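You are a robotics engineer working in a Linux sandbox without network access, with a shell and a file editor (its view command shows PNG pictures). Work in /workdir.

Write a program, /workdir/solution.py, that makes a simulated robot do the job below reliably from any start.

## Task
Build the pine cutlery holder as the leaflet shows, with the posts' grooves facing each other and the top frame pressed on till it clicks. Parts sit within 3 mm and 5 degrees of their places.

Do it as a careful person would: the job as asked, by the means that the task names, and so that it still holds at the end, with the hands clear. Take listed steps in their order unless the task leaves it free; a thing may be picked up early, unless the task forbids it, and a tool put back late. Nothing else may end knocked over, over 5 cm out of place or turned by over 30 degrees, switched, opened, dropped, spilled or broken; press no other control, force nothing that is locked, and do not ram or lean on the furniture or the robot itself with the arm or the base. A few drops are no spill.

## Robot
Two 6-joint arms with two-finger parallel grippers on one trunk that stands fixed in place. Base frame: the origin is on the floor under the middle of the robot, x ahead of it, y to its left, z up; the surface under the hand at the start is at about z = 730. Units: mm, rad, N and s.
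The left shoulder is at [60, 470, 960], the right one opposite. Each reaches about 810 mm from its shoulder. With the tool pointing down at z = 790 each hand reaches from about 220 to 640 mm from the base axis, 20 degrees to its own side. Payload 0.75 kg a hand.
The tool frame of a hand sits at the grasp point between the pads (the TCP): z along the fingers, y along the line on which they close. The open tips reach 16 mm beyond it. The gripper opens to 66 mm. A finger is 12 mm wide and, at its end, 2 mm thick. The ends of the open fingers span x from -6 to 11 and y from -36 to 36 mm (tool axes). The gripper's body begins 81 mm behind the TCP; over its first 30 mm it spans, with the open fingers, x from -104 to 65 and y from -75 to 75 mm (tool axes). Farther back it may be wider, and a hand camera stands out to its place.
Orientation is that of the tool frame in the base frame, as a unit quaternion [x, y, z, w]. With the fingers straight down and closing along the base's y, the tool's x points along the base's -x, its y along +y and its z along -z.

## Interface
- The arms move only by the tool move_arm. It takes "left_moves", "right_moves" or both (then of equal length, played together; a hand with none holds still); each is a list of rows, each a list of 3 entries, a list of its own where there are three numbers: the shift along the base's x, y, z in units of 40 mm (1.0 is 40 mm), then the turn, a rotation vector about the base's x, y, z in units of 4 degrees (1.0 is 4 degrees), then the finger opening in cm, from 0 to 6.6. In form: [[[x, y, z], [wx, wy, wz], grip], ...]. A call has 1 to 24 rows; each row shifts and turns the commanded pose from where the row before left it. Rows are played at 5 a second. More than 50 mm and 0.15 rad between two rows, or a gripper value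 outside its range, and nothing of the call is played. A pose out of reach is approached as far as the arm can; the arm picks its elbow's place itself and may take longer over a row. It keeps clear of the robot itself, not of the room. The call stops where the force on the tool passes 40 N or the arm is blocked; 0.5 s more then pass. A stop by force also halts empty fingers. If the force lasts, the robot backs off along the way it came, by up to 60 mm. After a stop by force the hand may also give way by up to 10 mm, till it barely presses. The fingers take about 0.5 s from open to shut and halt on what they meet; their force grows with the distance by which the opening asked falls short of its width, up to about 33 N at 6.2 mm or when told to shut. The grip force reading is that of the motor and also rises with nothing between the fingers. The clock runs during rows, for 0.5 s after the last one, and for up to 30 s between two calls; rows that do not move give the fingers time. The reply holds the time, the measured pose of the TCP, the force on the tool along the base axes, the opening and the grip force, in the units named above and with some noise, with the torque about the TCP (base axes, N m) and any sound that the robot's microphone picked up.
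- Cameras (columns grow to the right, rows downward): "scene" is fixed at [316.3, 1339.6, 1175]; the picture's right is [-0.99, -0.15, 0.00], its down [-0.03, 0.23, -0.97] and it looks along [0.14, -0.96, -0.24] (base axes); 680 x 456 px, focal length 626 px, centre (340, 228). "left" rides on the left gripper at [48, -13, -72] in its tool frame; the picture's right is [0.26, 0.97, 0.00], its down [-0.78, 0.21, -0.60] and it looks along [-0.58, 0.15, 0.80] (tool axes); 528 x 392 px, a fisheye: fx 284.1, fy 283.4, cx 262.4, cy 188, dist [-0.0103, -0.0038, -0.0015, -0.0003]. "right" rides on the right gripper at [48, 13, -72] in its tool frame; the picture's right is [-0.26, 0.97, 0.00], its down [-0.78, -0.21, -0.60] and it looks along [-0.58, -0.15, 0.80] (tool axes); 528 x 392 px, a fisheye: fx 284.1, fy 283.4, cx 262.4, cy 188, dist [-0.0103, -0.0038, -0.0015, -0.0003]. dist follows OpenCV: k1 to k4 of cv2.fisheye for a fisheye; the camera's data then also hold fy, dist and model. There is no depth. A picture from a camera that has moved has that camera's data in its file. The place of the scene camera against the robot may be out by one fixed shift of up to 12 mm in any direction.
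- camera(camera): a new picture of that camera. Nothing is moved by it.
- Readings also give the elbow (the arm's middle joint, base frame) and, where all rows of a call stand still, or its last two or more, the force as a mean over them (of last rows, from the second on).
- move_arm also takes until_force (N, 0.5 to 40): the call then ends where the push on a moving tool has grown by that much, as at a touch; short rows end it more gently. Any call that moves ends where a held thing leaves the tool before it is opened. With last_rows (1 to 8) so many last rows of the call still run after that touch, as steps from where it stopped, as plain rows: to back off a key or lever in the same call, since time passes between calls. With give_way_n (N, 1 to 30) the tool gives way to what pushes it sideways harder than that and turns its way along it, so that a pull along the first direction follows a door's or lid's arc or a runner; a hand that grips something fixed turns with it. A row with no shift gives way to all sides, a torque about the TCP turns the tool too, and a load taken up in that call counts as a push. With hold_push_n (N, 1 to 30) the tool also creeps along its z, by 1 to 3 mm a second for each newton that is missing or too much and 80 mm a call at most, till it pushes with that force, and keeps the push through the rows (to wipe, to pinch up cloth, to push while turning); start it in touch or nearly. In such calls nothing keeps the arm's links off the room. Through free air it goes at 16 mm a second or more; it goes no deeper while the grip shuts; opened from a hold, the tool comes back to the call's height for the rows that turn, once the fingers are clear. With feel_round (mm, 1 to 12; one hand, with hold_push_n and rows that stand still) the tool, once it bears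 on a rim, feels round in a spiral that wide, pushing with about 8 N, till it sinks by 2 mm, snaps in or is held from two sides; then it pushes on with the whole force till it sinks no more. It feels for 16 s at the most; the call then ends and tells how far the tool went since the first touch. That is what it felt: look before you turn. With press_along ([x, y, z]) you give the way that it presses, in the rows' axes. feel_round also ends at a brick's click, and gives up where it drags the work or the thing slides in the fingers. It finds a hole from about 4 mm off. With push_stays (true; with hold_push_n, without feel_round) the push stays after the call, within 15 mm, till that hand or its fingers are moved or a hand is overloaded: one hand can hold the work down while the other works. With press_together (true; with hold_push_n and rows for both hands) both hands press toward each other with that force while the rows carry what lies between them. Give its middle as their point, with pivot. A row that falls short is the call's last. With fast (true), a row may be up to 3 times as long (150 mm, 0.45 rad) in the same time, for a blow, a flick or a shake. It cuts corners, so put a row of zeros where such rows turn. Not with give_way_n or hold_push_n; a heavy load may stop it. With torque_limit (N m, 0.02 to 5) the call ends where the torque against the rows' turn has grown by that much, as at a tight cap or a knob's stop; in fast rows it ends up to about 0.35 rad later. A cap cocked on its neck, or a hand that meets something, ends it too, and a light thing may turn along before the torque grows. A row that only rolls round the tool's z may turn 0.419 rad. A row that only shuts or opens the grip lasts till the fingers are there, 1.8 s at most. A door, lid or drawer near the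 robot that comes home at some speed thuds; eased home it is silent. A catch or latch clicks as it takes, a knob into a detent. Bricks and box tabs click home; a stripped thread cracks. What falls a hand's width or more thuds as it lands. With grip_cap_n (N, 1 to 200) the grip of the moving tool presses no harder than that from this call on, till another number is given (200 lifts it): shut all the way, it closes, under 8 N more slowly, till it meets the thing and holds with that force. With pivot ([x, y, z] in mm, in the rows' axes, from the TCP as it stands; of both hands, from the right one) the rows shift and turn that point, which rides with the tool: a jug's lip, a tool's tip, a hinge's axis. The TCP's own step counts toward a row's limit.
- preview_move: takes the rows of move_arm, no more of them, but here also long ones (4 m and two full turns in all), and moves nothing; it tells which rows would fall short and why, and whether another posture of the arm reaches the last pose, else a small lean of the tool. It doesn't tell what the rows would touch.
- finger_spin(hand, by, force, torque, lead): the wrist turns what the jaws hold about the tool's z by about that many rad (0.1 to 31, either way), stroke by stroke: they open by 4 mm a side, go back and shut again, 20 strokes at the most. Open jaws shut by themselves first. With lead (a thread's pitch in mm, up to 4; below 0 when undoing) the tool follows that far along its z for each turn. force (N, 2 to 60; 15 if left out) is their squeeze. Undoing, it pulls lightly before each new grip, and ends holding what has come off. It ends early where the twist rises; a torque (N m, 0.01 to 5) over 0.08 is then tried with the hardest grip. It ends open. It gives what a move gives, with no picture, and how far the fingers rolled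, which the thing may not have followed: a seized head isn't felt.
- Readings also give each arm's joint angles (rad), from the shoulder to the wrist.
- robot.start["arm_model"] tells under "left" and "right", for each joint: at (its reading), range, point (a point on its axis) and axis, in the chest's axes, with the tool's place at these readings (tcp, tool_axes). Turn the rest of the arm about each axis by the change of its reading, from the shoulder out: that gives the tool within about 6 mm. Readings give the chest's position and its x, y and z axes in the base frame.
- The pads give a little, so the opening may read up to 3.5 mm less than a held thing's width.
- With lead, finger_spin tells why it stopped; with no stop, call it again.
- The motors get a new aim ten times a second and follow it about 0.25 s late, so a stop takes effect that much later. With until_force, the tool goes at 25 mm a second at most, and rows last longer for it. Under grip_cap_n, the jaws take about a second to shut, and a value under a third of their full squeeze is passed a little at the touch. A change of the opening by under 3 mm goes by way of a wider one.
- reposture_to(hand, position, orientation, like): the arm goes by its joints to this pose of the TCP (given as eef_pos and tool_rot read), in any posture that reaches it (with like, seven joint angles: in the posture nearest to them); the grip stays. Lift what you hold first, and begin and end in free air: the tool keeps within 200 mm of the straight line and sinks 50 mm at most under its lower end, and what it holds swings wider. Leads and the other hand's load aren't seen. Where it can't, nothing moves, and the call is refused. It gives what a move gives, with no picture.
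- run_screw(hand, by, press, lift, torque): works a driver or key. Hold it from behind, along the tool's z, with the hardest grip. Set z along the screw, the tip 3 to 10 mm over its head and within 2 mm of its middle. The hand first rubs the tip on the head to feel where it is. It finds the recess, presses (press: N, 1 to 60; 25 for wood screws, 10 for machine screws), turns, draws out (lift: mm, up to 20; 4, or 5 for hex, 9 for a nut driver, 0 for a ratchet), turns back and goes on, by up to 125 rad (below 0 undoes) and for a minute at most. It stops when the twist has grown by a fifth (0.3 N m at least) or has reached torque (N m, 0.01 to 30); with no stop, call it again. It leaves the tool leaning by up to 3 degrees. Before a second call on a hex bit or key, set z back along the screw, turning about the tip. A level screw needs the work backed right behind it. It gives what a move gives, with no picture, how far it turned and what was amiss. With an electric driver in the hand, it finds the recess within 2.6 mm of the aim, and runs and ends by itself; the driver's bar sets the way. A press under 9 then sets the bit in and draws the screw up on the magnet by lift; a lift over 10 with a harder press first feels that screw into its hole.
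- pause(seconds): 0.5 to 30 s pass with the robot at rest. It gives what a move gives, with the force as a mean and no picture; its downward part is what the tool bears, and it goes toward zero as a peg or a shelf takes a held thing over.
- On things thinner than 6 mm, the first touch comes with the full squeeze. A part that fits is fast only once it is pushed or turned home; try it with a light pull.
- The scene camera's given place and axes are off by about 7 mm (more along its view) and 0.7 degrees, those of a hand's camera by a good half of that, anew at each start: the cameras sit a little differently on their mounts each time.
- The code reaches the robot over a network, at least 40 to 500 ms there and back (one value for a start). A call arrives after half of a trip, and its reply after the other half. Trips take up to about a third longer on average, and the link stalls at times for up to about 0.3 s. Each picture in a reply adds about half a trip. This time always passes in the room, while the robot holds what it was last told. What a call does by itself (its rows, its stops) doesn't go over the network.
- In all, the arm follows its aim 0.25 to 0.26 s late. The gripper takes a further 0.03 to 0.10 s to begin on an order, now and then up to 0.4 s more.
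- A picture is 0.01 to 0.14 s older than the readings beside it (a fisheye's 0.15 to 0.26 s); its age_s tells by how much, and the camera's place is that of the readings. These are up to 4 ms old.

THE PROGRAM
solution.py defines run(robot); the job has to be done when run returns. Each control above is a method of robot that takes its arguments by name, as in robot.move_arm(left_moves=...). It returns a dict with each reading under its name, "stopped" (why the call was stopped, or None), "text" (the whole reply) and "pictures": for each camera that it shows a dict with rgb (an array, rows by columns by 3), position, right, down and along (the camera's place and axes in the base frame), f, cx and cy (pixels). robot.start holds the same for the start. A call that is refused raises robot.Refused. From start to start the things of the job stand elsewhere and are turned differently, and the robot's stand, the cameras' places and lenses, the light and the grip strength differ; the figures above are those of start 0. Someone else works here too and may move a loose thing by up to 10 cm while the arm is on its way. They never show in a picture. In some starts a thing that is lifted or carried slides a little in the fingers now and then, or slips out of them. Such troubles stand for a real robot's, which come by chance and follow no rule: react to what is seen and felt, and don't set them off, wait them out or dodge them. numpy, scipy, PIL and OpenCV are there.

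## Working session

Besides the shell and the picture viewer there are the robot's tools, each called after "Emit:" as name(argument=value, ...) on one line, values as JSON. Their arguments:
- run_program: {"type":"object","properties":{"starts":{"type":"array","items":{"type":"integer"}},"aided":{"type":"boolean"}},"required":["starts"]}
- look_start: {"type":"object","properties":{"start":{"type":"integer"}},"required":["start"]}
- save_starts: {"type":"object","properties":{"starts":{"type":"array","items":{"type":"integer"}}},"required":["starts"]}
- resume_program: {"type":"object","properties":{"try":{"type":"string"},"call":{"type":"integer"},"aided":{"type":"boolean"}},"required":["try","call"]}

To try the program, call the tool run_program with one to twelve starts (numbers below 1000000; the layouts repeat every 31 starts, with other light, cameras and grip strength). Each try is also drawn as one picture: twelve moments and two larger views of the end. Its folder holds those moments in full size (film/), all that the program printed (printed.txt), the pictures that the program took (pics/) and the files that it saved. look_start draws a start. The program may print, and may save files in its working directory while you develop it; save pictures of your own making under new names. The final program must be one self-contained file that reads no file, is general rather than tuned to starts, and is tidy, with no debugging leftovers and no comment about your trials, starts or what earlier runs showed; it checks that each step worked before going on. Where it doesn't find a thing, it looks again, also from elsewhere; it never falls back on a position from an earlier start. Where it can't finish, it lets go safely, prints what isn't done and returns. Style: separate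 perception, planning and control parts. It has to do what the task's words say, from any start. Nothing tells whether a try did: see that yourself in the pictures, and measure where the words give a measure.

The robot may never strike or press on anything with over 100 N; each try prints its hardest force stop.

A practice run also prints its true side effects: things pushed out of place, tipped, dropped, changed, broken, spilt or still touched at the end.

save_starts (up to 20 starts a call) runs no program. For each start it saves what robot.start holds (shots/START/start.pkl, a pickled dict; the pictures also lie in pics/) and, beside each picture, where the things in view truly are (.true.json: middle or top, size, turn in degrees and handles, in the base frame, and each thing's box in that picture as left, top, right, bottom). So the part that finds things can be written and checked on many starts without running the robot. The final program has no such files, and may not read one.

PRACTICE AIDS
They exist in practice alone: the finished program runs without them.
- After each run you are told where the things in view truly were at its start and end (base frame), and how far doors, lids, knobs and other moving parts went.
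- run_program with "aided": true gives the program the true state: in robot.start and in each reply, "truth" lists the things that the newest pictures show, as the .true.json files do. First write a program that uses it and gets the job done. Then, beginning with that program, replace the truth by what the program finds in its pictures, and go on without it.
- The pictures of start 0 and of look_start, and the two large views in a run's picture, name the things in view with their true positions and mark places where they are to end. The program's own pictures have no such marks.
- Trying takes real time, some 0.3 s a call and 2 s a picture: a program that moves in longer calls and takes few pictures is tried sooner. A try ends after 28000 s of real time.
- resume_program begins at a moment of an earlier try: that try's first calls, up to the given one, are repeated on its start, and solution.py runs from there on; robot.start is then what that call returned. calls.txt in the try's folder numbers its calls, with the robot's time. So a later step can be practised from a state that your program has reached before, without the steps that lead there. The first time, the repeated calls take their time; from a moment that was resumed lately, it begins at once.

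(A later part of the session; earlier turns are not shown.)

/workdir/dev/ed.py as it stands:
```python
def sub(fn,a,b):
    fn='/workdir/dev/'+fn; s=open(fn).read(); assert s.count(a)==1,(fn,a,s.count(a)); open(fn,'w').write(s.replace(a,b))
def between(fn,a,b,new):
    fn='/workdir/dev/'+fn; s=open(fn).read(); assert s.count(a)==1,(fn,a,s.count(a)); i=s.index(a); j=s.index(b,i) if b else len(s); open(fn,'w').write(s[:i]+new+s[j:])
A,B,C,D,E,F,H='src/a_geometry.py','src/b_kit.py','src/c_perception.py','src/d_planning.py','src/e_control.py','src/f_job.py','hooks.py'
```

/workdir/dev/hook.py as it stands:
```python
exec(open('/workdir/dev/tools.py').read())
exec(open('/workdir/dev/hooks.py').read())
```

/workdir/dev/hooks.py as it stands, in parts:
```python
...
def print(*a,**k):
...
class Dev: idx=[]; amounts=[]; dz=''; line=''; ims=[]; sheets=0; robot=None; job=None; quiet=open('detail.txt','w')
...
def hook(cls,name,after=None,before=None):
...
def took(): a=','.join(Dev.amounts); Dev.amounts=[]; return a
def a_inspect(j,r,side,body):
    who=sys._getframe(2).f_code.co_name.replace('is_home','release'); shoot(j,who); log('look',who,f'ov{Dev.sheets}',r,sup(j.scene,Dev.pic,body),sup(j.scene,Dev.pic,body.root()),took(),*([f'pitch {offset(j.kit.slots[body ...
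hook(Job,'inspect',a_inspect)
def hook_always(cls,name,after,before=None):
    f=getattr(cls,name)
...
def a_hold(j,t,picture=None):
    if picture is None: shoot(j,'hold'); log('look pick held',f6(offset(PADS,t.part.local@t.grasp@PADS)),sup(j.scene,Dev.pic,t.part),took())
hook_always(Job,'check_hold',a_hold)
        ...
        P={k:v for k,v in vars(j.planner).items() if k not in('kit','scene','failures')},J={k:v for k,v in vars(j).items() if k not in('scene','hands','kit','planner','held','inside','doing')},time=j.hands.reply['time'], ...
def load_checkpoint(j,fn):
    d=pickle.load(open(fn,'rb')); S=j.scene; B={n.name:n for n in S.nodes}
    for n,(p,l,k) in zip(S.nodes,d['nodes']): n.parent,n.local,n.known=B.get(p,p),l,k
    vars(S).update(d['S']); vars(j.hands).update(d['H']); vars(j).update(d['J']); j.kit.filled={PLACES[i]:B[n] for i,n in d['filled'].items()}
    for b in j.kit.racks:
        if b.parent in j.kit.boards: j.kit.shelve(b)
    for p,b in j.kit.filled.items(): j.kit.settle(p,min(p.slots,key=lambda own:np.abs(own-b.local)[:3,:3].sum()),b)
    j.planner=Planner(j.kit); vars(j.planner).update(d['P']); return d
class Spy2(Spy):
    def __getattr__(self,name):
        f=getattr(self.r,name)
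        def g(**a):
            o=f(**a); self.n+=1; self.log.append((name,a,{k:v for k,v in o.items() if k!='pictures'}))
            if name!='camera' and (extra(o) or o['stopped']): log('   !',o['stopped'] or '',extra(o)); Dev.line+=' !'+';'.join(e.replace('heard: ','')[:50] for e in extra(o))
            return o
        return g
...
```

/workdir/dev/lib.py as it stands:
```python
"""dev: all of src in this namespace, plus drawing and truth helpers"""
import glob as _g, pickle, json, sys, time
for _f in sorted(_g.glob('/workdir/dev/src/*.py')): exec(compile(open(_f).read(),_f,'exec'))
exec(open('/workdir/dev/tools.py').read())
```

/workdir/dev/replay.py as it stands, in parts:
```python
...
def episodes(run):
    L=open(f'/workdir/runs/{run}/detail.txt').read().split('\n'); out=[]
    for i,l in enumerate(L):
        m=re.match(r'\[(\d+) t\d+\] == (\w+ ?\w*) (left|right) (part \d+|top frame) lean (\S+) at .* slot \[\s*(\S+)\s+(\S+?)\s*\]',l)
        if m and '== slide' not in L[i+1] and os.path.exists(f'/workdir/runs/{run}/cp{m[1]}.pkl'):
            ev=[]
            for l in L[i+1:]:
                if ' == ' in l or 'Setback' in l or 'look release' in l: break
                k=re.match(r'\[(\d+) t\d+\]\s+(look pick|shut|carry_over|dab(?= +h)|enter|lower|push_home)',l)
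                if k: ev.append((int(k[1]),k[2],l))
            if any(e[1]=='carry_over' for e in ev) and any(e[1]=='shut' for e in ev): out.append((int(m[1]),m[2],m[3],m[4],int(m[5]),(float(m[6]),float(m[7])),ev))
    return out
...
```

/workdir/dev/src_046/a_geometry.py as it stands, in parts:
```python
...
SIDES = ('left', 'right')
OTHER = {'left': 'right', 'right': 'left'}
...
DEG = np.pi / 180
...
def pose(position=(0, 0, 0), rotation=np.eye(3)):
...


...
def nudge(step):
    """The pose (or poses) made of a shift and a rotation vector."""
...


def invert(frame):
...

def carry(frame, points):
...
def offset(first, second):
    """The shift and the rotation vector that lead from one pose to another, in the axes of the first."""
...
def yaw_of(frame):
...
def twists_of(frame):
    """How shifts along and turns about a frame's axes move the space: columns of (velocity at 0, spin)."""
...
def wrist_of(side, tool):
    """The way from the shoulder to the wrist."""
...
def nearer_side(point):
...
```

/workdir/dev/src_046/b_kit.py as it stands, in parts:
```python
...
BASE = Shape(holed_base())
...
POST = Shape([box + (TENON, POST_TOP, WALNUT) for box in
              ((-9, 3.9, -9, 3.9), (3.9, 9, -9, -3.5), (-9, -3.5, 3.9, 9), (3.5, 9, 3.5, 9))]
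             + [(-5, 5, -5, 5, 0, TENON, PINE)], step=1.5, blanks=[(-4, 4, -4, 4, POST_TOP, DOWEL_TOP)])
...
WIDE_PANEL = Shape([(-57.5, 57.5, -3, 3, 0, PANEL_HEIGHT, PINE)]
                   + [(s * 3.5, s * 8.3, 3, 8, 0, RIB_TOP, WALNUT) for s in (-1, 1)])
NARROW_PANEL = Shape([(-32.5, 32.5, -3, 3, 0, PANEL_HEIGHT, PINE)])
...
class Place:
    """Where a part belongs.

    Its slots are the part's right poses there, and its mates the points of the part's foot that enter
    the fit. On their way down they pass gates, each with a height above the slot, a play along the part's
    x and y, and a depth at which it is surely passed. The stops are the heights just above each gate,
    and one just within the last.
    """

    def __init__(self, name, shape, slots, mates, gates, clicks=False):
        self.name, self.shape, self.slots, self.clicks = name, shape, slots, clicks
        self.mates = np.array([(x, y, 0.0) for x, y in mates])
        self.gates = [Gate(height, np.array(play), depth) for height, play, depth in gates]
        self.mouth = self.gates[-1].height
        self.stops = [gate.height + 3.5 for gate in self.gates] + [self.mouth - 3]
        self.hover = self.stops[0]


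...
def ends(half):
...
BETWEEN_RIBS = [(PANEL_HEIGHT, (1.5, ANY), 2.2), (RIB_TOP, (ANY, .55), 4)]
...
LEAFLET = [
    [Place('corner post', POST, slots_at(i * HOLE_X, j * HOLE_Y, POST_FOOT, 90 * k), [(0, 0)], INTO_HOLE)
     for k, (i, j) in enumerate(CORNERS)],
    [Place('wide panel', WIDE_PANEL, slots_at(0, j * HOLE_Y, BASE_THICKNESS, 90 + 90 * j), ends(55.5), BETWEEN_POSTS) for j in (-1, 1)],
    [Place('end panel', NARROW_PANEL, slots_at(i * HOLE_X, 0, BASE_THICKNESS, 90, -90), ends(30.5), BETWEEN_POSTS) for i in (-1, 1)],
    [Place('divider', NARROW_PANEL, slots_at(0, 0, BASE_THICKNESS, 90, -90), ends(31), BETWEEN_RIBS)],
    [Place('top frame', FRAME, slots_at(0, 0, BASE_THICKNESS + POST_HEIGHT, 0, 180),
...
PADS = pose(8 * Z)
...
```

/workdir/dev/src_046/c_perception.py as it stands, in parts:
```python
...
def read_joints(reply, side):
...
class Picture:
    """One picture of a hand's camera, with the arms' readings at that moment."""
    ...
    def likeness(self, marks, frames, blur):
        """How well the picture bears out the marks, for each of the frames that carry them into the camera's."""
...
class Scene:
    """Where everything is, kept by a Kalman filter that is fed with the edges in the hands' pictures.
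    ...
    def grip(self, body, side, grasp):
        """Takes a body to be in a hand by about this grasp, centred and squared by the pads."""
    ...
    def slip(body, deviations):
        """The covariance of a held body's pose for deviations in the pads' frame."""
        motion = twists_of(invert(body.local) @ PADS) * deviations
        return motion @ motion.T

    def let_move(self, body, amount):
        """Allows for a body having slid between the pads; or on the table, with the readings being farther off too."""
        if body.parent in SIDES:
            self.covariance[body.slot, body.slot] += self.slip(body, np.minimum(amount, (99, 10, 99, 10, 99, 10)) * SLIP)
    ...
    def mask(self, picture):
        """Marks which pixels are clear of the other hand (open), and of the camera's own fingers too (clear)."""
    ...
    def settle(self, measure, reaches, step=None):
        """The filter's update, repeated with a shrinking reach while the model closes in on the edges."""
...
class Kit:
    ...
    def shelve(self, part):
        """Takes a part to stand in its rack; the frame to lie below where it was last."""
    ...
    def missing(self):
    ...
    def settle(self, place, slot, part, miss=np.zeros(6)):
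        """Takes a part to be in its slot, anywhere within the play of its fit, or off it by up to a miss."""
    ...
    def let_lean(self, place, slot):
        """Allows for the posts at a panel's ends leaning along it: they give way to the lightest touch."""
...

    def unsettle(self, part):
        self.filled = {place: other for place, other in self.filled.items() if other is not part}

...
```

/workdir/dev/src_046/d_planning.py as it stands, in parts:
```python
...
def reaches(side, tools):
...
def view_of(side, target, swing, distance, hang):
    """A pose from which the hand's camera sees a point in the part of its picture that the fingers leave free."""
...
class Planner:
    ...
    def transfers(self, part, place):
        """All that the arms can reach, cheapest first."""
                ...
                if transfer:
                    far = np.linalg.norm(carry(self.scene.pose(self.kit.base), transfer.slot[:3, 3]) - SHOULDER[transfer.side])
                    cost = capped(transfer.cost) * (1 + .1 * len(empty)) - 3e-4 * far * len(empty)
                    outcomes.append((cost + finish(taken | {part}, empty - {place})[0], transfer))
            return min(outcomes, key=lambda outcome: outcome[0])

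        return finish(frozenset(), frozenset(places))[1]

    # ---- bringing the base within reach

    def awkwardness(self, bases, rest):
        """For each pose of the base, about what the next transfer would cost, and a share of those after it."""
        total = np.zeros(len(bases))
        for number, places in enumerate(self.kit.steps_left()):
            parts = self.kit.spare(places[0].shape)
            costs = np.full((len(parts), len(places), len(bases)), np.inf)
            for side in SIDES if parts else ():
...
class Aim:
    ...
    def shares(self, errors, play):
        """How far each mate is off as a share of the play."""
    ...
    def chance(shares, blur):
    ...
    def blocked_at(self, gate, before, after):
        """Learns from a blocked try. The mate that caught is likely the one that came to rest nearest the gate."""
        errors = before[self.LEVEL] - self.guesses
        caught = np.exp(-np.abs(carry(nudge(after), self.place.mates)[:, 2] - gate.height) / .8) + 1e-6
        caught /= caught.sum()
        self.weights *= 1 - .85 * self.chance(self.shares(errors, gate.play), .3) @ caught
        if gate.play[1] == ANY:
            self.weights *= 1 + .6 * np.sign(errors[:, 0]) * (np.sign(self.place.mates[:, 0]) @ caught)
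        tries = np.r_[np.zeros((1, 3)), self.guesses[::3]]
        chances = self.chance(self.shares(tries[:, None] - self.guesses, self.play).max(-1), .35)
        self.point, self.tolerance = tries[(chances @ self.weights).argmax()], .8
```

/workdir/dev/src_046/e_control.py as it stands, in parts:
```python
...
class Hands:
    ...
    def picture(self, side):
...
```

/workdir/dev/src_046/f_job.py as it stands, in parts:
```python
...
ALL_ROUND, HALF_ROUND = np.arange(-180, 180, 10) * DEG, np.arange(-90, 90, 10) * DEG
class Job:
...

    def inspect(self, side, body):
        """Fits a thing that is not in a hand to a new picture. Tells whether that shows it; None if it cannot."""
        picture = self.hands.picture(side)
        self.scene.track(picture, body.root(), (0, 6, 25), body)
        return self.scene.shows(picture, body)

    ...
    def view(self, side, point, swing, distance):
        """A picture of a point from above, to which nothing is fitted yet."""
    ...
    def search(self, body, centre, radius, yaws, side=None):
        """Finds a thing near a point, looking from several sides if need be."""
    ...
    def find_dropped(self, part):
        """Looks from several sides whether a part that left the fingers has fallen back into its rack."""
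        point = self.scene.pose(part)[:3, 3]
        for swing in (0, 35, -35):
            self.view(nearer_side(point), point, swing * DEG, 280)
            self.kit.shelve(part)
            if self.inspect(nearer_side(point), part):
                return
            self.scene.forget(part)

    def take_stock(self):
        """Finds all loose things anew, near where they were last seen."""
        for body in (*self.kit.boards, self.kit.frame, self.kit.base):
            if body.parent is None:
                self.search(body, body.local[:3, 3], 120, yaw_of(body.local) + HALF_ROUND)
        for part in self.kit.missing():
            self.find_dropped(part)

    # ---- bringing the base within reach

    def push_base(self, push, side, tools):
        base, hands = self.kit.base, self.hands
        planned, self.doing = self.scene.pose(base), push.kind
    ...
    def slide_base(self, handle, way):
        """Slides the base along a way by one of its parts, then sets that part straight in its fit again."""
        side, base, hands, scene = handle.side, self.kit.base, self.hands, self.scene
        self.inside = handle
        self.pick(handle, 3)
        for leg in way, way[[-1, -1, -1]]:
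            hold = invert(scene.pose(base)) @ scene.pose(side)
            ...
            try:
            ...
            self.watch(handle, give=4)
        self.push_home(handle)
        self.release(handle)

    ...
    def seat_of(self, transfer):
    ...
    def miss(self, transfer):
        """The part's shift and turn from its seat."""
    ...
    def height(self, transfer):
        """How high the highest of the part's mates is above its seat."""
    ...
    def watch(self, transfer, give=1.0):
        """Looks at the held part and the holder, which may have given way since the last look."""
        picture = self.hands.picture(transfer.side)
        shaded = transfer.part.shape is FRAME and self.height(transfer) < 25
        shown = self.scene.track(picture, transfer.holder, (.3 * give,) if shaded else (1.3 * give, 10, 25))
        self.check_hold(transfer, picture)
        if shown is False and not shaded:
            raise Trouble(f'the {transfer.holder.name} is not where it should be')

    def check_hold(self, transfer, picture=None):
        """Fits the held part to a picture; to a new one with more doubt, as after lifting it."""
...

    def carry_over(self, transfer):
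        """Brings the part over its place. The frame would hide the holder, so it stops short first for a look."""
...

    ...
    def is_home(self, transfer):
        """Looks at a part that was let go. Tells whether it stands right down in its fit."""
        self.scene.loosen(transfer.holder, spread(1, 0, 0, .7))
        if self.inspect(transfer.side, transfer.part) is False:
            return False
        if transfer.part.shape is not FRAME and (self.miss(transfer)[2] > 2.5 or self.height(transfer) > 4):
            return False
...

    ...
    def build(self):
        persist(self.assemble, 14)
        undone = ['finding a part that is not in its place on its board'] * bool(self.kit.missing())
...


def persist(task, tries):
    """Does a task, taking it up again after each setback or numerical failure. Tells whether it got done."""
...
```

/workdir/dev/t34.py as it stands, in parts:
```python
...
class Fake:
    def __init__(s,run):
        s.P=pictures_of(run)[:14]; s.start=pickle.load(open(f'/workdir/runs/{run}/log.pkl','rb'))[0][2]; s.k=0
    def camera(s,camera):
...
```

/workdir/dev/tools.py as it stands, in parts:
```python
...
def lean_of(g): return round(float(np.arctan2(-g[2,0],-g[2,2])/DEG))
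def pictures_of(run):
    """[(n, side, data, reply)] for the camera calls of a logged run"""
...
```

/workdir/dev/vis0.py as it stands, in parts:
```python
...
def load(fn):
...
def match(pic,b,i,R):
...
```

```bash
cd /workdir/dev; cat > rep.py <<'E'
"""offline replay of one fit from a checkpoint, driven by the run's detail.txt"""
from lib import *
import re,glob,functools
_src=open('/workdir/dev/hooks.py').read()
PLACES=sum(LEAFLET,[])
exec(_src[_src.index('def load_checkpoint'):_src.index('class Spy2')])
@functools.lru_cache(2)
def data(run): return pickle.load(open(f'/workdir/runs/{run}/log.pkl','rb')),{p[0]+1:p for p in pictures_of(run)},[(int(l[1:].split()[0]),l.split('] ',1)[1]) for l in open(f'/workdir/runs/{run}/detail.txt') if re.match(r'\[\d+ t',l)]
class Fake:
    def __init__(s,start): s.start=start
    def camera(s,camera): return dict(pictures={camera:s.data})
def fits(run,names):
    L=[(int(m[1]),m[2]) for m in (re.match(r'\[(\d+) t\d+\] == (.*?) (left|right|\()',l) for l in open(f'/workdir/runs/{run}/detail.txt')) if m]
    return [(n,L[k+1][0]) for k,(n,nm) in enumerate(L[:-1]) if nm in names and L[k+1][0]>n and glob.glob(f'/workdir/runs/{run}/cp{n}.pkl')]
def state(run,n):
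    log,P,lines=data(run); R=Fake(P[max(k for k in P if k<=n)][3]); j=Job(R); load_checkpoint(j,f'/workdir/runs/{run}/cp{n}.pkl'); j.hands.reply=R.start
    return j
def refit(run,n,end):
    """yields (n,label,job,transfer,result)"""
    log,P,lines=data(run); j=state(run,n); S=j.scene; R=j.hands.robot
    head=[l for k,l in lines if k==n and l.startswith('==')][-1]
    m=re.match(r'== (.*?) (left|right) (part \d+|top frame) lean (-?\d+) at \[(.*?)\] slot \[(.*?)\]',head)
    part=next(b for b in j.kit.parts if b.name==m[3]); at=np.array(m[5].split(),float); xy=np.array(m[6].split(),float)
    t=next(t for pl in PLACES if pl.name==m[1] and np.allclose(pl.slots[0][:2,3],xy) for t in j.planner.transfers(part,pl) if t.side==m[2] and lean_of(t.grasp)==int(m[4]) and np.abs(t.grasp[:3,3]-at).max()<.6)
    give=4; leaned=False
    for k,l in lines:
        if not n<k<=end: continue
        w=l.split()
        if l.startswith('Setback'): return
        if l.startswith('shut'):
            S.joints={s:read_joints(log[k-1][2],s) for s in SIDES}; j.held=t; j.kit.unsettle(part); S.grip(part,t.side,t.grasp); continue
        if k not in P or not (w[0] in('carry_over','lower','push_home','look') or w[0]=='dab' and 'seen' in l): continue
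        if l.startswith('look release'):
            S.joints={s:read_joints(log[k-4][2],s) for s in SIDES} if log[k-4][0]!='camera' else S.joints; j.settle(t,j.miss(t)*(0,0,1,0,1,0)); j.held=None
        R.data,j.hands.reply=P[k][2:]; S.joints={s:read_joints(j.hands.reply,s) for s in SIDES}; r=True
        try:
            if l.startswith('look pick held'): j.check_hold(t)
            elif l.startswith('look pick'): j.inspect(t.side,part)
            elif l.startswith('look release'): r=j.is_home(t)
            else:
                if w[0]=='dab' and not leaned: j.kit.let_lean(t.place,t.slot); leaned=True
                j.watch(t,2 if w[0]=='push_home' else give); give=1
        except Trouble as e: r=str(e)
        yield k,w[1] if w[0]=='look' else w[0],j,t,r
def held(t): return offset(PADS,t.part.local@t.grasp@PADS)
E
cat > t54.py <<'E'
from rep import *
F0=Scene.slip
for run,n,end in [('046_start320',212,300),('046_start317',440,493),('045_start298',165,230),('046_start329',455,560)]:
  for f in map(float,sys.argv[1:]):
    Scene.slip=staticmethod(lambda b,d:F0(b,np.array(d)*(1,1,1,f,1,1)))
    out=[]
    for k,w,j,t,r in refit(run,n,end):
        if j.held: out.append(f"{k}{w[0]} r{held(t)[3]/DEG:.1f} y{j.miss(t)[1]:.1f} w{j.miss(t)[5]/DEG:.1f}"+('' if r is True else ' !'+r))
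    print(run,f,' | '.join(out[:26]),flush=True)
E
time python t54.py 1 .25
```

```text
046_start320 1.0 222p r0.2 y-180.8 w-83.8 | 224p r0.1 y-181.6 w-83.9 | 226c r0.0 y-0.1 w-0.3 | 228c r-0.2 y-0.4 w-0.2 | 230d r-0.2 y0.6 w0.4 | 232l r-0.3 y-0.8 w-0.0 | 234d r-0.4 y-0.5 w-0.1 | 236d r-0.5 y0.2 w-0.0 | 238l r-0.6 y0.6 w-0.5 | 240l r-0.6 y0.9 w-0.4 | 242d r-0.6 y1.9 w0.1 | 244d r-0.5 y0.1 w-0.3 | 246d r-0.5 y0.6 w-0.3 | 248d r-0.5 y1.6 w0.2 | 250d r-0.5 y1.2 w0.1 | 252l r-0.5 y2.3 w-0.1 | 254d r-0.5 y1.1 w-0.0 | 256d r-0.5 y0.2 w0.4 | 258d r-0.4 y1.0 w0.3 | 260d r-0.4 y1.1 w-0.0 | 262d r-0.4 y1.0 w0.0 | 264l r-0.3 y2.5 w-0.1 | 266d r-0.4 y0.3 w0.5 | 268l r-0.4 y2.1 w0.4 | 270d r-0.4 y1.9 w0.4 | 272l r-0.4 y3.0 w-0.2
046_start320 0.25 222p r0.1 y-180.9 w-83.7 | 224p r0.1 y-181.7 w-83.8 | 226c r0.1 y-0.1 w-0.1 | 228c r0.0 y-0.1 w-0.0 | 230d r0.0 y0.8 w0.5 | 232l r0.0 y-0.4 w0.1 | 234d r0.0 y0.1 w-0.0 | 236d r0.0 y1.0 w0.1 | 238l r0.0 y1.3 w-0.4 | 240l r-0.1 y1.4 w-0.2 | 242d r-0.1 y2.6 w0.3 | 244d r-0.1 y0.6 w-0.2 | 246d r-0.1 y1.2 w-0.2 | 248d r-0.1 y2.2 w0.3 | 250d r-0.1 y1.8 w0.2 | 252l r-0.1 y3.0 w0.1 | 254d r-0.0 y1.8 w0.1 | 256d r-0.0 y1.0 w0.6 | 258d r-0.0 y1.6 w0.5 | 260d r-0.0 y1.6 w0.1 | 262d r-0.0 y1.5 w0.1 | 264l r-0.0 y2.9 w-0.0 | 266d r-0.0 y0.8 w0.6 | 268l r-0.0 y2.6 w0.6 | 270d r-0.0 y2.5 w0.5 | 272l r0.0 y3.5 w-0.1
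046_start317 1.0 447p r0.0 y225.1 w63.4 | 449p r-0.3 y224.2 w63.4 | 451c r0.0 y1.9 w0.4 | 453c r0.1 y-0.9 w-0.1 | 455d r0.1 y-1.5 w0.4 | 457l r0.2 y-1.8 w0.1 | 459l r0.2 y-2.3 w-0.4 | 461d r0.2 y-0.7 w-0.3 | 463d r1.4 y1.7 w0.7 | 465d r1.3 y1.1 w0.3 | 467l r1.3 y1.0 w0.4 | 469d r1.2 y0.4 w-0.5 | 471d r1.2 y0.7 w-0.1 | 473d r1.2 y0.2 w-0.2 | 475l r1.3 y-0.3 w-0.2 | 477l r1.2 y0.4 w-0.2 | 479p r1.2 y-0.3 w-0.4 | 481p r1.3 y0.3 w-0.3 | 483p r1.3 y0.2 w-0.4 | 485p r1.2 y0.6 w-1.5 | 487p r1.0 y-0.2 w-2.1 | 489p r1.7 y0.7 w-2.1
046_start317 0.25 447p r0.0 y225.1 w63.4 | 449p r0.0 y224.3 w63.4 | 451c r0.1 y2.0 w0.5 | 453c r0.1 y-0.9 w0.0 | 455d r0.1 y-1.5 w0.5 | 457l r0.2 y-1.9 w0.2 | 459l r0.2 y-2.3 w-0.4 | 461d r0.2 y-0.7 w-0.5 | 463d r0.1 y0.3 w0.1 | 465d r0.0 y-0.4 w-0.4 | 467l r0.0 y-0.5 w-0.3 | 469d r0.0 y-1.1 w-1.0 | 471d r0.0 y-0.8 w-0.6 | 473d r0.0 y-1.4 w-0.7 | 475l r0.0 y-1.9 w-0.7 | 477l r0.0 y-1.1 w-0.6 | 479p r0.0 y-1.8 w-0.7 | 481p r0.0 y-1.3 w-0.6 | 483p r0.3 y-1.4 w-0.6 | 485p r0.3 y-1.4 w-0.5 | 487p r0.2 y-2.1 w-0.6 | 489p r0.2 y-2.3 w-0.4
045_start298 1.0 178p r-0.6 y-236.3 w-59.9 | 180c r-0.4 y-1.1 w0.2 | 182c r-0.3 y-0.8 w0.1 | 184d r-0.2 y1.2 w-0.2 | 186l r-1.3 y-0.8 w-0.2 | 188d r-1.3 y0.5 w0.0 | 190d r-1.2 y-0.4 w0.2 | 192d r-1.2 y-0.1 w0.3 | 194l r-1.2 y-0.3 w0.1 | 196d r-1.2 y0.2 w-0.0 | 198l r-1.2 y0.2 w-0.0 | 200d r-1.2 y1.0 w-0.2 | 202d r-1.3 y0.3 w-0.2 | 204d r-1.2 y-0.1 w0.1 | 206l r-1.2 y-0.3 w0.1 | 208l r-1.2 y-0.5 w0.0 | 210d r-1.2 y0.8 w0.1 | 212d r-1.2 y0.7 w-0.2 | 214l r-1.2 y0.5 w-0.4 | 216d r-1.2 y-0.3 w0.3 | 218d r-1.2 y-1.3 w0.3 | 220l r-1.2 y-1.6 w0.1 | 222l r-1.2 y-1.6 w0.0 | 224p r-1.2 y-1.7 w0.2 | 226p r-1.2 y-1.6 w0.1 | 228p r-0.5 y-0.2 w0.3
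045_start298 0.25 178p r-0.3 y-236.1 w-60.1 | 180c r-0.3 y-1.2 w0.1 | 182c r-0.2 y-0.9 w-0.0 | 184d r-0.2 y1.0 w-0.2 | 186l r-0.2 y0.6 w-0.2 | 188d r-0.1 y1.9 w0.0 | 190d r-0.1 y1.0 w0.3 | 192d r-0.1 y1.3 w0.3 | 194l r-0.1 y1.1 w0.1 | 196d r-0.1 y1.7 w0.1 | 198l r-0.1 y1.7 w-0.1 | 200d r-0.1 y2.5 w-0.2 | 202d r-0.1 y1.8 w-0.1 | 204d r-0.1 y1.6 w-0.1 | 206l r-0.1 y1.5 w-0.1 | 208l r-0.1 y1.1 w-0.1 | 210d r-0.1 y2.4 w0.0 | 212d r-0.1 y2.3 w-0.4 | 214l r-0.1 y2.1 w-0.5 | 216d r-0.1 y1.4 w0.3 | 218d r-0.1 y0.4 w0.2 | 220l r-0.0 y0.0 w0.1 | 222l r-0.0 y0.1 w0.0 | 224p r-0.0 y-0.1 w0.2 | 226p r-0.1 y-0.1 w0.1 | 228p r-0.3 y-0.2 w0.3
046_start329 1.0 469p r0.0 y120.3 w-6.2 | 471p r-0.0 y99.2 w-5.8 | 473c r-0.0 y-0.1 w-0.6 | 475c r-0.1 y-0.5 w-0.3 | 477d r-0.1 y0.6 w0.1 | 479l r-0.1 y-0.9 w-0.7 | 481d r-0.1 y0.5 w-0.2 | 483d r-0.1 y0.8 w-0.3 | 485l r-0.1 y-0.6 w0.1 | 487d r-0.0 y1.9 w0.2 | 489d r0.0 y-0.7 w0.3 | 491d r-0.0 y-1.6 w-0.3 | 493l r-0.0 y-1.2 w0.1 | 495d r-0.0 y1.4 w0.5 | 497d r-0.0 y-1.0 w0.4 | 499l r-0.0 y-0.6 w-0.1 | 501d r-0.0 y1.9 w-0.2 | 503d r-0.0 y1.4 w0.4 | 505l r-0.0 y1.9 w0.3 | 507l r-0.1 y1.9 w0.0 | 509d r-0.1 y0.1 w-0.6 | 511d r-0.1 y-1.7 w-0.8 | 513l r-0.1 y-1.3 w-1.1 | 515d r-0.0 y0.5 w0.1 | 517d r-0.1 y2.0 w-0.1 | 519l r-0.0 y2.2 w0.2
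046_start329 0.25 469p r0.0 y120.3 w-6.2 | 471p r-0.0 y99.2 w-5.8 | 473c r-0.0 y-0.1 w-0.6 | 475c r-0.0 y-0.5 w-0.3 | 477d r-0.0 y0.6 w0.1 | 479l r-0.0 y-0.9 w-0.7 | 481d r-0.0 y0.5 w-0.2 | 483d r-0.0 y0.7 w-0.4 | 485l r-0.0 y-0.6 w0.0 | 487d r-0.0 y1.9 w0.2 | 489d r-0.0 y-0.5 w0.8 | 491d r-0.0 y-1.6 w-0.3 | 493l r-0.0 y-0.9 w0.5 | 495d r-0.0 y1.5 w0.6 | 497d r-0.0 y-1.0 w0.4 | 499l r-0.0 y-0.6 w-0.1 | 501d r-0.0 y1.9 w-0.1 | 503d r-0.0 y1.4 w0.4 | 505l r-0.0 y1.9 w0.3 | 507l r-0.0 y1.9 w0.0 | 509d r-0.0 y0.1 w-0.6 | 511d r-0.0 y-1.6 w-0.9 | 513l r-0.0 y-1.3 w-1.1 | 515d r-0.0 y0.5 w0.1 | 517d r-0.0 y2.0 w-0.0 | 519l r-0.0 y2.1 w0.1
real	1m24.105s
user	2m26.872s
sys	0m1.738s
```

```bash
cd /workdir/dev; cat > t55.py <<'E'
from rep import *
cv2.setNumThreads(1)
F0=Scene.slip; f=float(sys.argv[1]); Scene.slip=staticmethod(lambda b,d:F0(b,np.array(d)*(1,1,1,f,1,1)))
res=[]
for run in sorted(glob.glob('/workdir/runs/046*')):
    run=run.split('/')[-1]
    for n,end in fits(run,sys.argv[2].split(','))[:4]:
        seq=[]
        try:
            for k,w,j,t,r in refit(run,n,end):
                if j.held:
                    m=j.miss(t); Ry=(j.seat_of(t)[:3,:3].T@j.scene.pose(t.side)[:3,1])
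                    seq.append((w,m[:3]@Ry,held(t)[3]/DEG,j.height(t),r is True))
                if w=='push_home': break
        except StopIteration: continue
        if seq and seq[-1][0]=='push_home':
            d=[s for s in seq if s[0]=='dab']; res.append((d[-1][1],seq[-2][1],seq[-1][1],d[-1][2],all(s[4] for s in seq)))
res=np.array(res); print(f,len(res),'mean',res.mean(0).round(2),'sd',res.std(0).round(2),'max',np.abs(res).max(0).round(2))
E
export OMP_NUM_THREADS=1 OPENBLAS_NUM_THREADS=1; (timeout 400 python t55.py 1 "corner post" > /tmp/a.txt 2>&1 &); timeout 400 python t55.py .25 "corner post" >/tmp/b.txt 2>&1; sleep 5; tail -n 3 /tmp/a.txt /tmp/b.txt
```

```text
==> /tmp/a.txt <==
1.0 48 mean [0.07 0.2  0.22 0.1  1.  ] sd [0.4  0.22 0.21 0.38 0.  ] max [1.1  0.59 0.64 0.97 1.  ]

==> /tmp/b.txt <==
0.25 48 mean [0.09 0.26 0.25 0.06 1.  ] sd [0.43 0.39 0.29 0.21 0.  ] max [1.25 1.84 1.56 0.81 1.  ]
```

```bash
cd /workdir/dev; export OMP_NUM_THREADS=1 OPENBLAS_NUM_THREADS=1; sed -i 's/\[:4\]:/[:5]:/' t55.py; (timeout 500 python t55.py 1 "wide panel,end panel,divider" > /tmp/a.txt 2>&1 &); timeout 500 python t55.py .25 "wide panel,end panel,divider" >/tmp/b.txt 2>&1; sleep 8; tail -n 3 /tmp/a.txt /tmp/b.txt
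```

```text
==> /tmp/a.txt <==
1.0 55 mean [-0.01 -0.05  0.15  0.07  1.  ] sd [0.84 0.92 0.7  0.24 0.  ] max [2.15 3.56 1.83 1.23 1.  ]

==> /tmp/b.txt <==
0.25 55 mean [ 0.01 -0.03  0.19  0.04  1.  ] sd [0.89 0.99 0.76 0.07 0.  ] max [2.75 3.92 2.84 0.24 1.  ]
```

```bash
cd /workdir/dev; cat > t56.py <<'E'
from rep import *
def wall_lean(S,K,picture,wall):
    slot=K.slots[wall]
    bodies=[wall]+[p for p in K.filled.values() if p.shape is POST and K.slots[p][1,3]*slot[1,3]>0]
    foot=S.pose(K.base,picture.joints)@slot
    marks=S.marks(picture,bodies,foot,400)
    if marks is None: return np.nan,0,0
    angles=np.arange(-4,8.1,.25)*DEG
    frames=invert(S.pose(S.cameras[picture.side],picture.joints))@foot@nudge(np.outer(angles,[0,0,0,1,0,0]))
    m=picture.likeness(marks,frames,1.5)
    return angles[m.argmax()]/DEG,m.max()-m[16],len(marks[0])
for run in sorted(glob.glob('/workdir/runs/04[4-6]*')):
    run=run.split('/')[-1]; log,P,lines=data(run)
    ns=[k for k,l in lines if l.startswith('fitted divider')]
    if not ns or not glob.glob(f'/workdir/runs/{run}/cp{ns[0]}.pkl'): continue
    n=ns[0]; j=state(run,n); S,K=j.scene,j.kit; _,side,d,reply=P[n]
    pic=Picture(d,reply,side,j.hands.white[side]); S.mask(pic)
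    o=[wall_lean(S,K,pic,w) for w in K.filled.values() if w.shape is WIDE_PANEL]
    print(run,n,'sum %.2f'%sum(x[0] for x in o),' '.join('(%.2f %.2f %d)'%x for x in o),flush=True)
E
time python t56.py
```

```text
044_start249 518 sum 0.50 (0.25 0.01 400) (0.25 0.01 247)
044_start253 484 sum 0.25 (0.50 0.03 392) (-0.25 0.00 400)
044_start256 516 sum 0.50 (0.50 0.02 400) (0.00 0.00 400)
044_start258 443 sum 0.25 (0.50 0.03 400) (-0.25 0.07 400)
044_start261 482 sum 0.50 (0.25 0.03 400) (0.25 0.01 333)
044_start264 552 sum 0.00 (-0.25 0.00 400) (0.25 0.00 336)
044_start267 475 sum -0.25 (-0.25 0.01 400) (0.00 0.00 224)
044_start269 757 sum 0.25 (-0.25 0.03 400) (0.50 0.02 379)
044_start272 508 sum 0.25 (0.25 0.00 400) (0.00 0.00 400)
044_start273 348 sum 0.25 (0.75 0.04 344) (-0.50 0.08 400)
044_start275 467 sum 0.00 (-0.25 0.01 382) (0.25 0.04 400)
044_start276 424 sum 0.00 (-0.25 0.00 400) (0.25 0.02 283)
045_start127 371 sum 0.50 (0.75 0.10 266) (-0.25 0.03 400)
045_start188 388 sum 0.00 (0.00 0.00 352) (0.00 0.00 400)
045_start277 385 sum 0.00 (0.00 0.00 355) (0.00 0.00 400)
045_start278 386 sum 0.00 (0.00 0.00 278) (0.00 0.00 400)
045_start284 484 sum 0.25 (1.75 0.31 400) (-1.50 0.11 400)
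045_start289 465 sum 0.25 (0.50 0.04 265) (-0.25 0.02 400)
045_start292 417 sum 0.25 (0.00 0.00 400) (0.25 0.01 400)
045_start295 475 sum 0.00 (0.00 0.00 400) (0.00 0.00 400)
045_start296 455 sum 0.00 (0.25 0.01 285) (-0.25 0.00 400)
045_start298 469 sum -0.25 (0.25 0.01 400) (-0.50 0.10 211)
045_start303 488 sum 0.50 (0.00 0.00 400) (0.50 0.01 400)
046_start311 460 sum 0.00 (-0.50 0.10 400) (0.50 0.04 297)
046_start315 485 sum 0.25 (0.25 0.01 400) (0.00 0.00 400)
046_start317 493 sum 6.25 (3.75 0.21 225) (2.50 0.56 400)
046_start318 511 sum 0.25 (0.75 0.04 400) (-0.50 0.11 400)
046_start323 512 sum 0.25 (-0.25 0.02 400) (0.50 0.05 264)
046_start324 444 sum 0.50 (0.25 0.04 400) (0.25 0.02 236)
046_start326 517 sum 0.25 (0.00 0.00 400) (0.25 0.00 361)
046_start327 565 sum 0.50 (0.25 0.02 255) (0.25 0.00 400)
046_start329 585 sum 0.00 (0.00 0.00 170) (0.00 0.00 400)
046_start331 580 sum 0.50 (0.00 0.00 400) (0.50 0.01 400)
046_start334 477 sum 0.50 (0.50 0.01 400) (0.00 0.00 400)
real	1m11.858s
user	0m59.228s
sys	0m1.420s
```

```bash
cd /workdir/dev; export OMP_NUM_THREADS=1 OPENBLAS_NUM_THREADS=1; sed -i 's/m\[:3\]@Ry/m[:2]@Ry[:2]/' t55.py; (timeout 500 python t55.py 1 "wide panel,end panel,divider" > /tmp/a.txt 2>&1 &); (timeout 500 python t55.py .25 "wide panel,end panel,divider" >/tmp/b.txt 2>&1 &); sleep 6; python - <<'EOF'
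from ed import *
sub(C,'''        """The covariance of a held body's pose for deviations in the pads' frame."""
        motion = twists_of(invert(body.local) @ PADS) * deviations
''','''        """The covariance of a held body's pose for deviations in the pads' frame.

        A panel lies flat on the pads; a picture that has it askew has likely taken its grain for an edge.
        """
        askew = .25 if body.shape in (WIDE_PANEL, NARROW_PANEL) else 1
        motion = twists_of(invert(body.local) @ PADS) * deviations * (1, 1, 1, askew, 1, 1)
''')
sub(C,'''    def unsettle(self, part):
''','''    def splay(self, picture):
        """The angle by which a picture shows the two long walls, with their posts, leaning apart."""
        scene, total = self.scene, 0.0
        leans, eye = np.arange(-4, 8.1, .25) * DEG, scene.pose(scene.cameras[picture.side], picture.joints)
        for place in LEAFLET[1]:
            foot = scene.pose(self.base) @ place.slots[0]
            wall = [part for part in self.filled.values() if self.slots[part][1, 3] == place.slots[0][1, 3]]
            if marks := scene.marks(picture, wall, foot, 400):
                total += leans[picture.likeness(marks, invert(eye) @ foot @ nudge(np.outer(leans, (0, 0, 0, *X))), 1.5).argmax()]
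        return total

    def unsettle(self, part):
''')
sub(B,"""    and one just within the last.
    \"\"\"

    def __init__(self, name, shape, slots, mates, gates, clicks=False):
        self.name, self.shape, self.slots, self.clicks = name, shape, slots, clicks
""","""    and one just within the last. A part that wedges can go down beside its fit by forcing the walls apart.
    \"\"\"

    def __init__(self, name, shape, slots, mates, gates, clicks=False, wedges=False):
        self.name, self.shape, self.slots, self.clicks, self.wedges = name, shape, slots, clicks, wedges
""")
sub(B,"ends(31), BETWEEN_RIBS)]","ends(31), BETWEEN_RIBS, wedges=True)]")
sub(F,'''    def inspect(self, side, body):
        """Fits a thing that is not in a hand to a new picture. Tells whether that shows it; None if it cannot."""
        picture = self.hands.picture(side)
''','''    def inspect(self, side, body, picture=None):
        """Fits a thing that is not in a hand to a new picture. Tells whether that shows it; None if it cannot."""
        picture = picture or self.hands.picture(side)
''')
sub(F,'''        if self.inspect(transfer.side, transfer.part) is False:
            return False
''','''        picture = self.hands.picture(transfer.side)
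        if self.inspect(transfer.side, transfer.part, picture) is False:
            return False
        if transfer.place.wedges and self.kit.splay(picture) > 1.75 * DEG:
            return False
''')
sub(F,'''            self.view(nearer_side(point), point, swing * DEG, 280)
            self.kit.shelve(part)
            if self.inspect(nearer_side(point), part):
''','''            picture = self.view(nearer_side(point), point, swing * DEG, 280)
            self.kit.shelve(part)
            if self.inspect(picture.side, part, picture):
''')
between(F,"    def take_stock(self):","    # ---- bringing the base",'''    def take_stock(self):
        """Finds all loose things anew, near where they were last seen; the base with a hand that holds nothing."""
        kit = self.kit
        for board in kit.boards:
            self.search(board, board.local[:3, 3], 120, yaw_of(board.local) + HALF_ROUND[6:13])
        for body, side in (kit.frame, None), (kit.base, self.held and OTHER[self.held.side]):
            if body.parent is None:
                self.search(body, body.local[:3, 3], 120, yaw_of(body.local) + HALF_ROUND, side)
        for part in kit.missing():
            self.find_dropped(part)

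''')
sub(D,'''        """Learns from a blocked try. The mate that caught is likely the one that came to rest nearest the gate."""
        errors = before[self.LEVEL] - self.guesses
        caught = np.exp(-np.abs(carry(nudge(after), self.place.mates)[:, 2] - gate.height) / .8) + 1e-6
        caught /= caught.sum()
        self.weights *= 1 - .85 * self.chance(self.shares(errors, gate.play), .3) @ caught
''','''        """Learns from a blocked try: a mate that came to rest at the gate has likely caught, one well below it has not."""
        errors, heights = before[self.LEVEL] - self.guesses, carry(nudge(after), self.place.mates)[:, 2] - gate.height
        caught, through = np.exp(-np.abs(heights) / .8) + 1e-6, np.clip(-heights - 2, 0, 1) * (heights.max() > -1.5)
        caught /= caught.sum()
        passes = self.chance(self.shares(errors, gate.play), .3)
        self.weights *= (1 - .85 * passes @ caught) * (1 - .8 * through * (1 - passes)).prod(1)
''')
sub(F,"persist(self.assemble, 14)","persist(self.assemble, 10)")
sub(H,"def a_inspect(j,r,side,body):","def a_inspect(j,r,side,body,*a):")
sub(H,"hook(Job,'inspect',a_inspect)","hook(Job,'inspect',a_inspect)\nhook(Kit,'splay',lambda K,r,p:(log('splay',f'{r/DEG:.2f}'),setattr(Dev,'line',Dev.line+(f' splay{r/DEG:.1f}' if r>DEG else ''))))")
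EOF
cat > t57.py <<'E'
from rep import *
for run,n in (('046_start317',493),('046_start311',460),('045_start284',484)):
    log,P,lines=data(run); j=state(run,n); _,side,d,reply=P[n]; pic=Picture(d,reply,side,j.hands.white[side]); j.scene.mask(pic); print(run,j.kit.splay(pic)/DEG)
# can the free hand view the base, wherever it may stand?
for side in SIDES:
    for x in (230,300,400,500,560):
        row=[]
        for y in (-160,-80,0,80,130):
            c=np.array([x,y,730.]); t=view_of(side,c,0,200+120+BASE.size,25)
            row.append(f'{np.linalg.norm(wrist_of(side,t)):.0f}{"" if reaches(side,t) else "!"}')
        print(side,x,row)
E
python t57.py
```

```text
046_start317 6.249999999999999
046_start311 0.0
045_start284 0.24999999999999994
left 230 ['524', '543', '480', '422', '389']
left 300 ['543', '522', '502', '446', '415']
left 400 ['536', '519', '547', '494', '464']
left 500 ['540', '526', '559', '553', '526']
left 560 ['531', '518', '553', '551', '525']
right 230 ['371', '422', '480', '543', '542']
right 300 ['397', '446', '502', '522', '518']
right 400 ['448', '494', '547', '519', '556']
right 500 ['511', '553', '559', '526', '518']
right 560 ['554', '551', '553', '518', '552']
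```

```bash
cd /workdir/dev; ls; wc -l src/*.py; cat /tmp/a.txt | head -60; echo; cat /tmp/b.txt | head -60; ps aux | grep python | head
```

```text
__pycache__
an1.py
an2.py
an3.py
blocks.py
build.py
crop.py
d.sh
ed.py
enters.py
hook.py
hooks.py
jj.py
kin.py
kit0.py
lib.py
lows.py
old_control.py
overview.py
pick.py
rep.py
replay.py
resume.txt
rp.py
sheet.py
show.py
simple.py
src
src_024
src_026
src_031
src_042
src_043
src_044
src_045
src_046
startposes.pkl
t1.py
t10.py
t11.py
t12.py
t13.py
t14.py
t15.py
t16.py
t17.py
t18.py
t2.py
t20.py
t21.py
t22.py
t23.py
t24.py
t25.py
t26.py
t27.py
t28.py
t29.py
t3.py
t30.py
t31.py
t32.py
t33.py
t34.py
t35.py
t36.py
t37.py
t38.py
t39.py
t4.py
t40.py
t41.py
t42.py
t43.py
t44.py
t45.py
t46.py
t47.py
t48.py
t49.py
t5.py
t50.py
t51.py
t52.py
t53.py
t54.py
t55.py
t56.py
t57.py
t6.py
t7.py
t8.py
t9.py
tools.py
vis0.py
wig.py
x1.py
x2.py
x3.py
x4.py
x45.py
x5.py
x6.py
x7.py
x8.py
x9.py
zoom.py
   170 src/a_geometry.py
   249 src/b_kit.py
   601 src/c_perception.py
   413 src/d_planning.py
   210 src/e_control.py
   420 src/f_job.py
  2063 total

agent    13781  0.0  0.0   7696  3244 ?        S    13:24   0:00 timeout 500 python t55.py 1 wide panel,end panel,divider
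agent    13783  0.0  0.0   7696  3268 ?        S    13:24   0:00 timeout 500 python t55.py .25 wide panel,end panel,divider
agent    13812  0.0  0.0   4320  2640 ?        S    13:25   0:00 grep python
```

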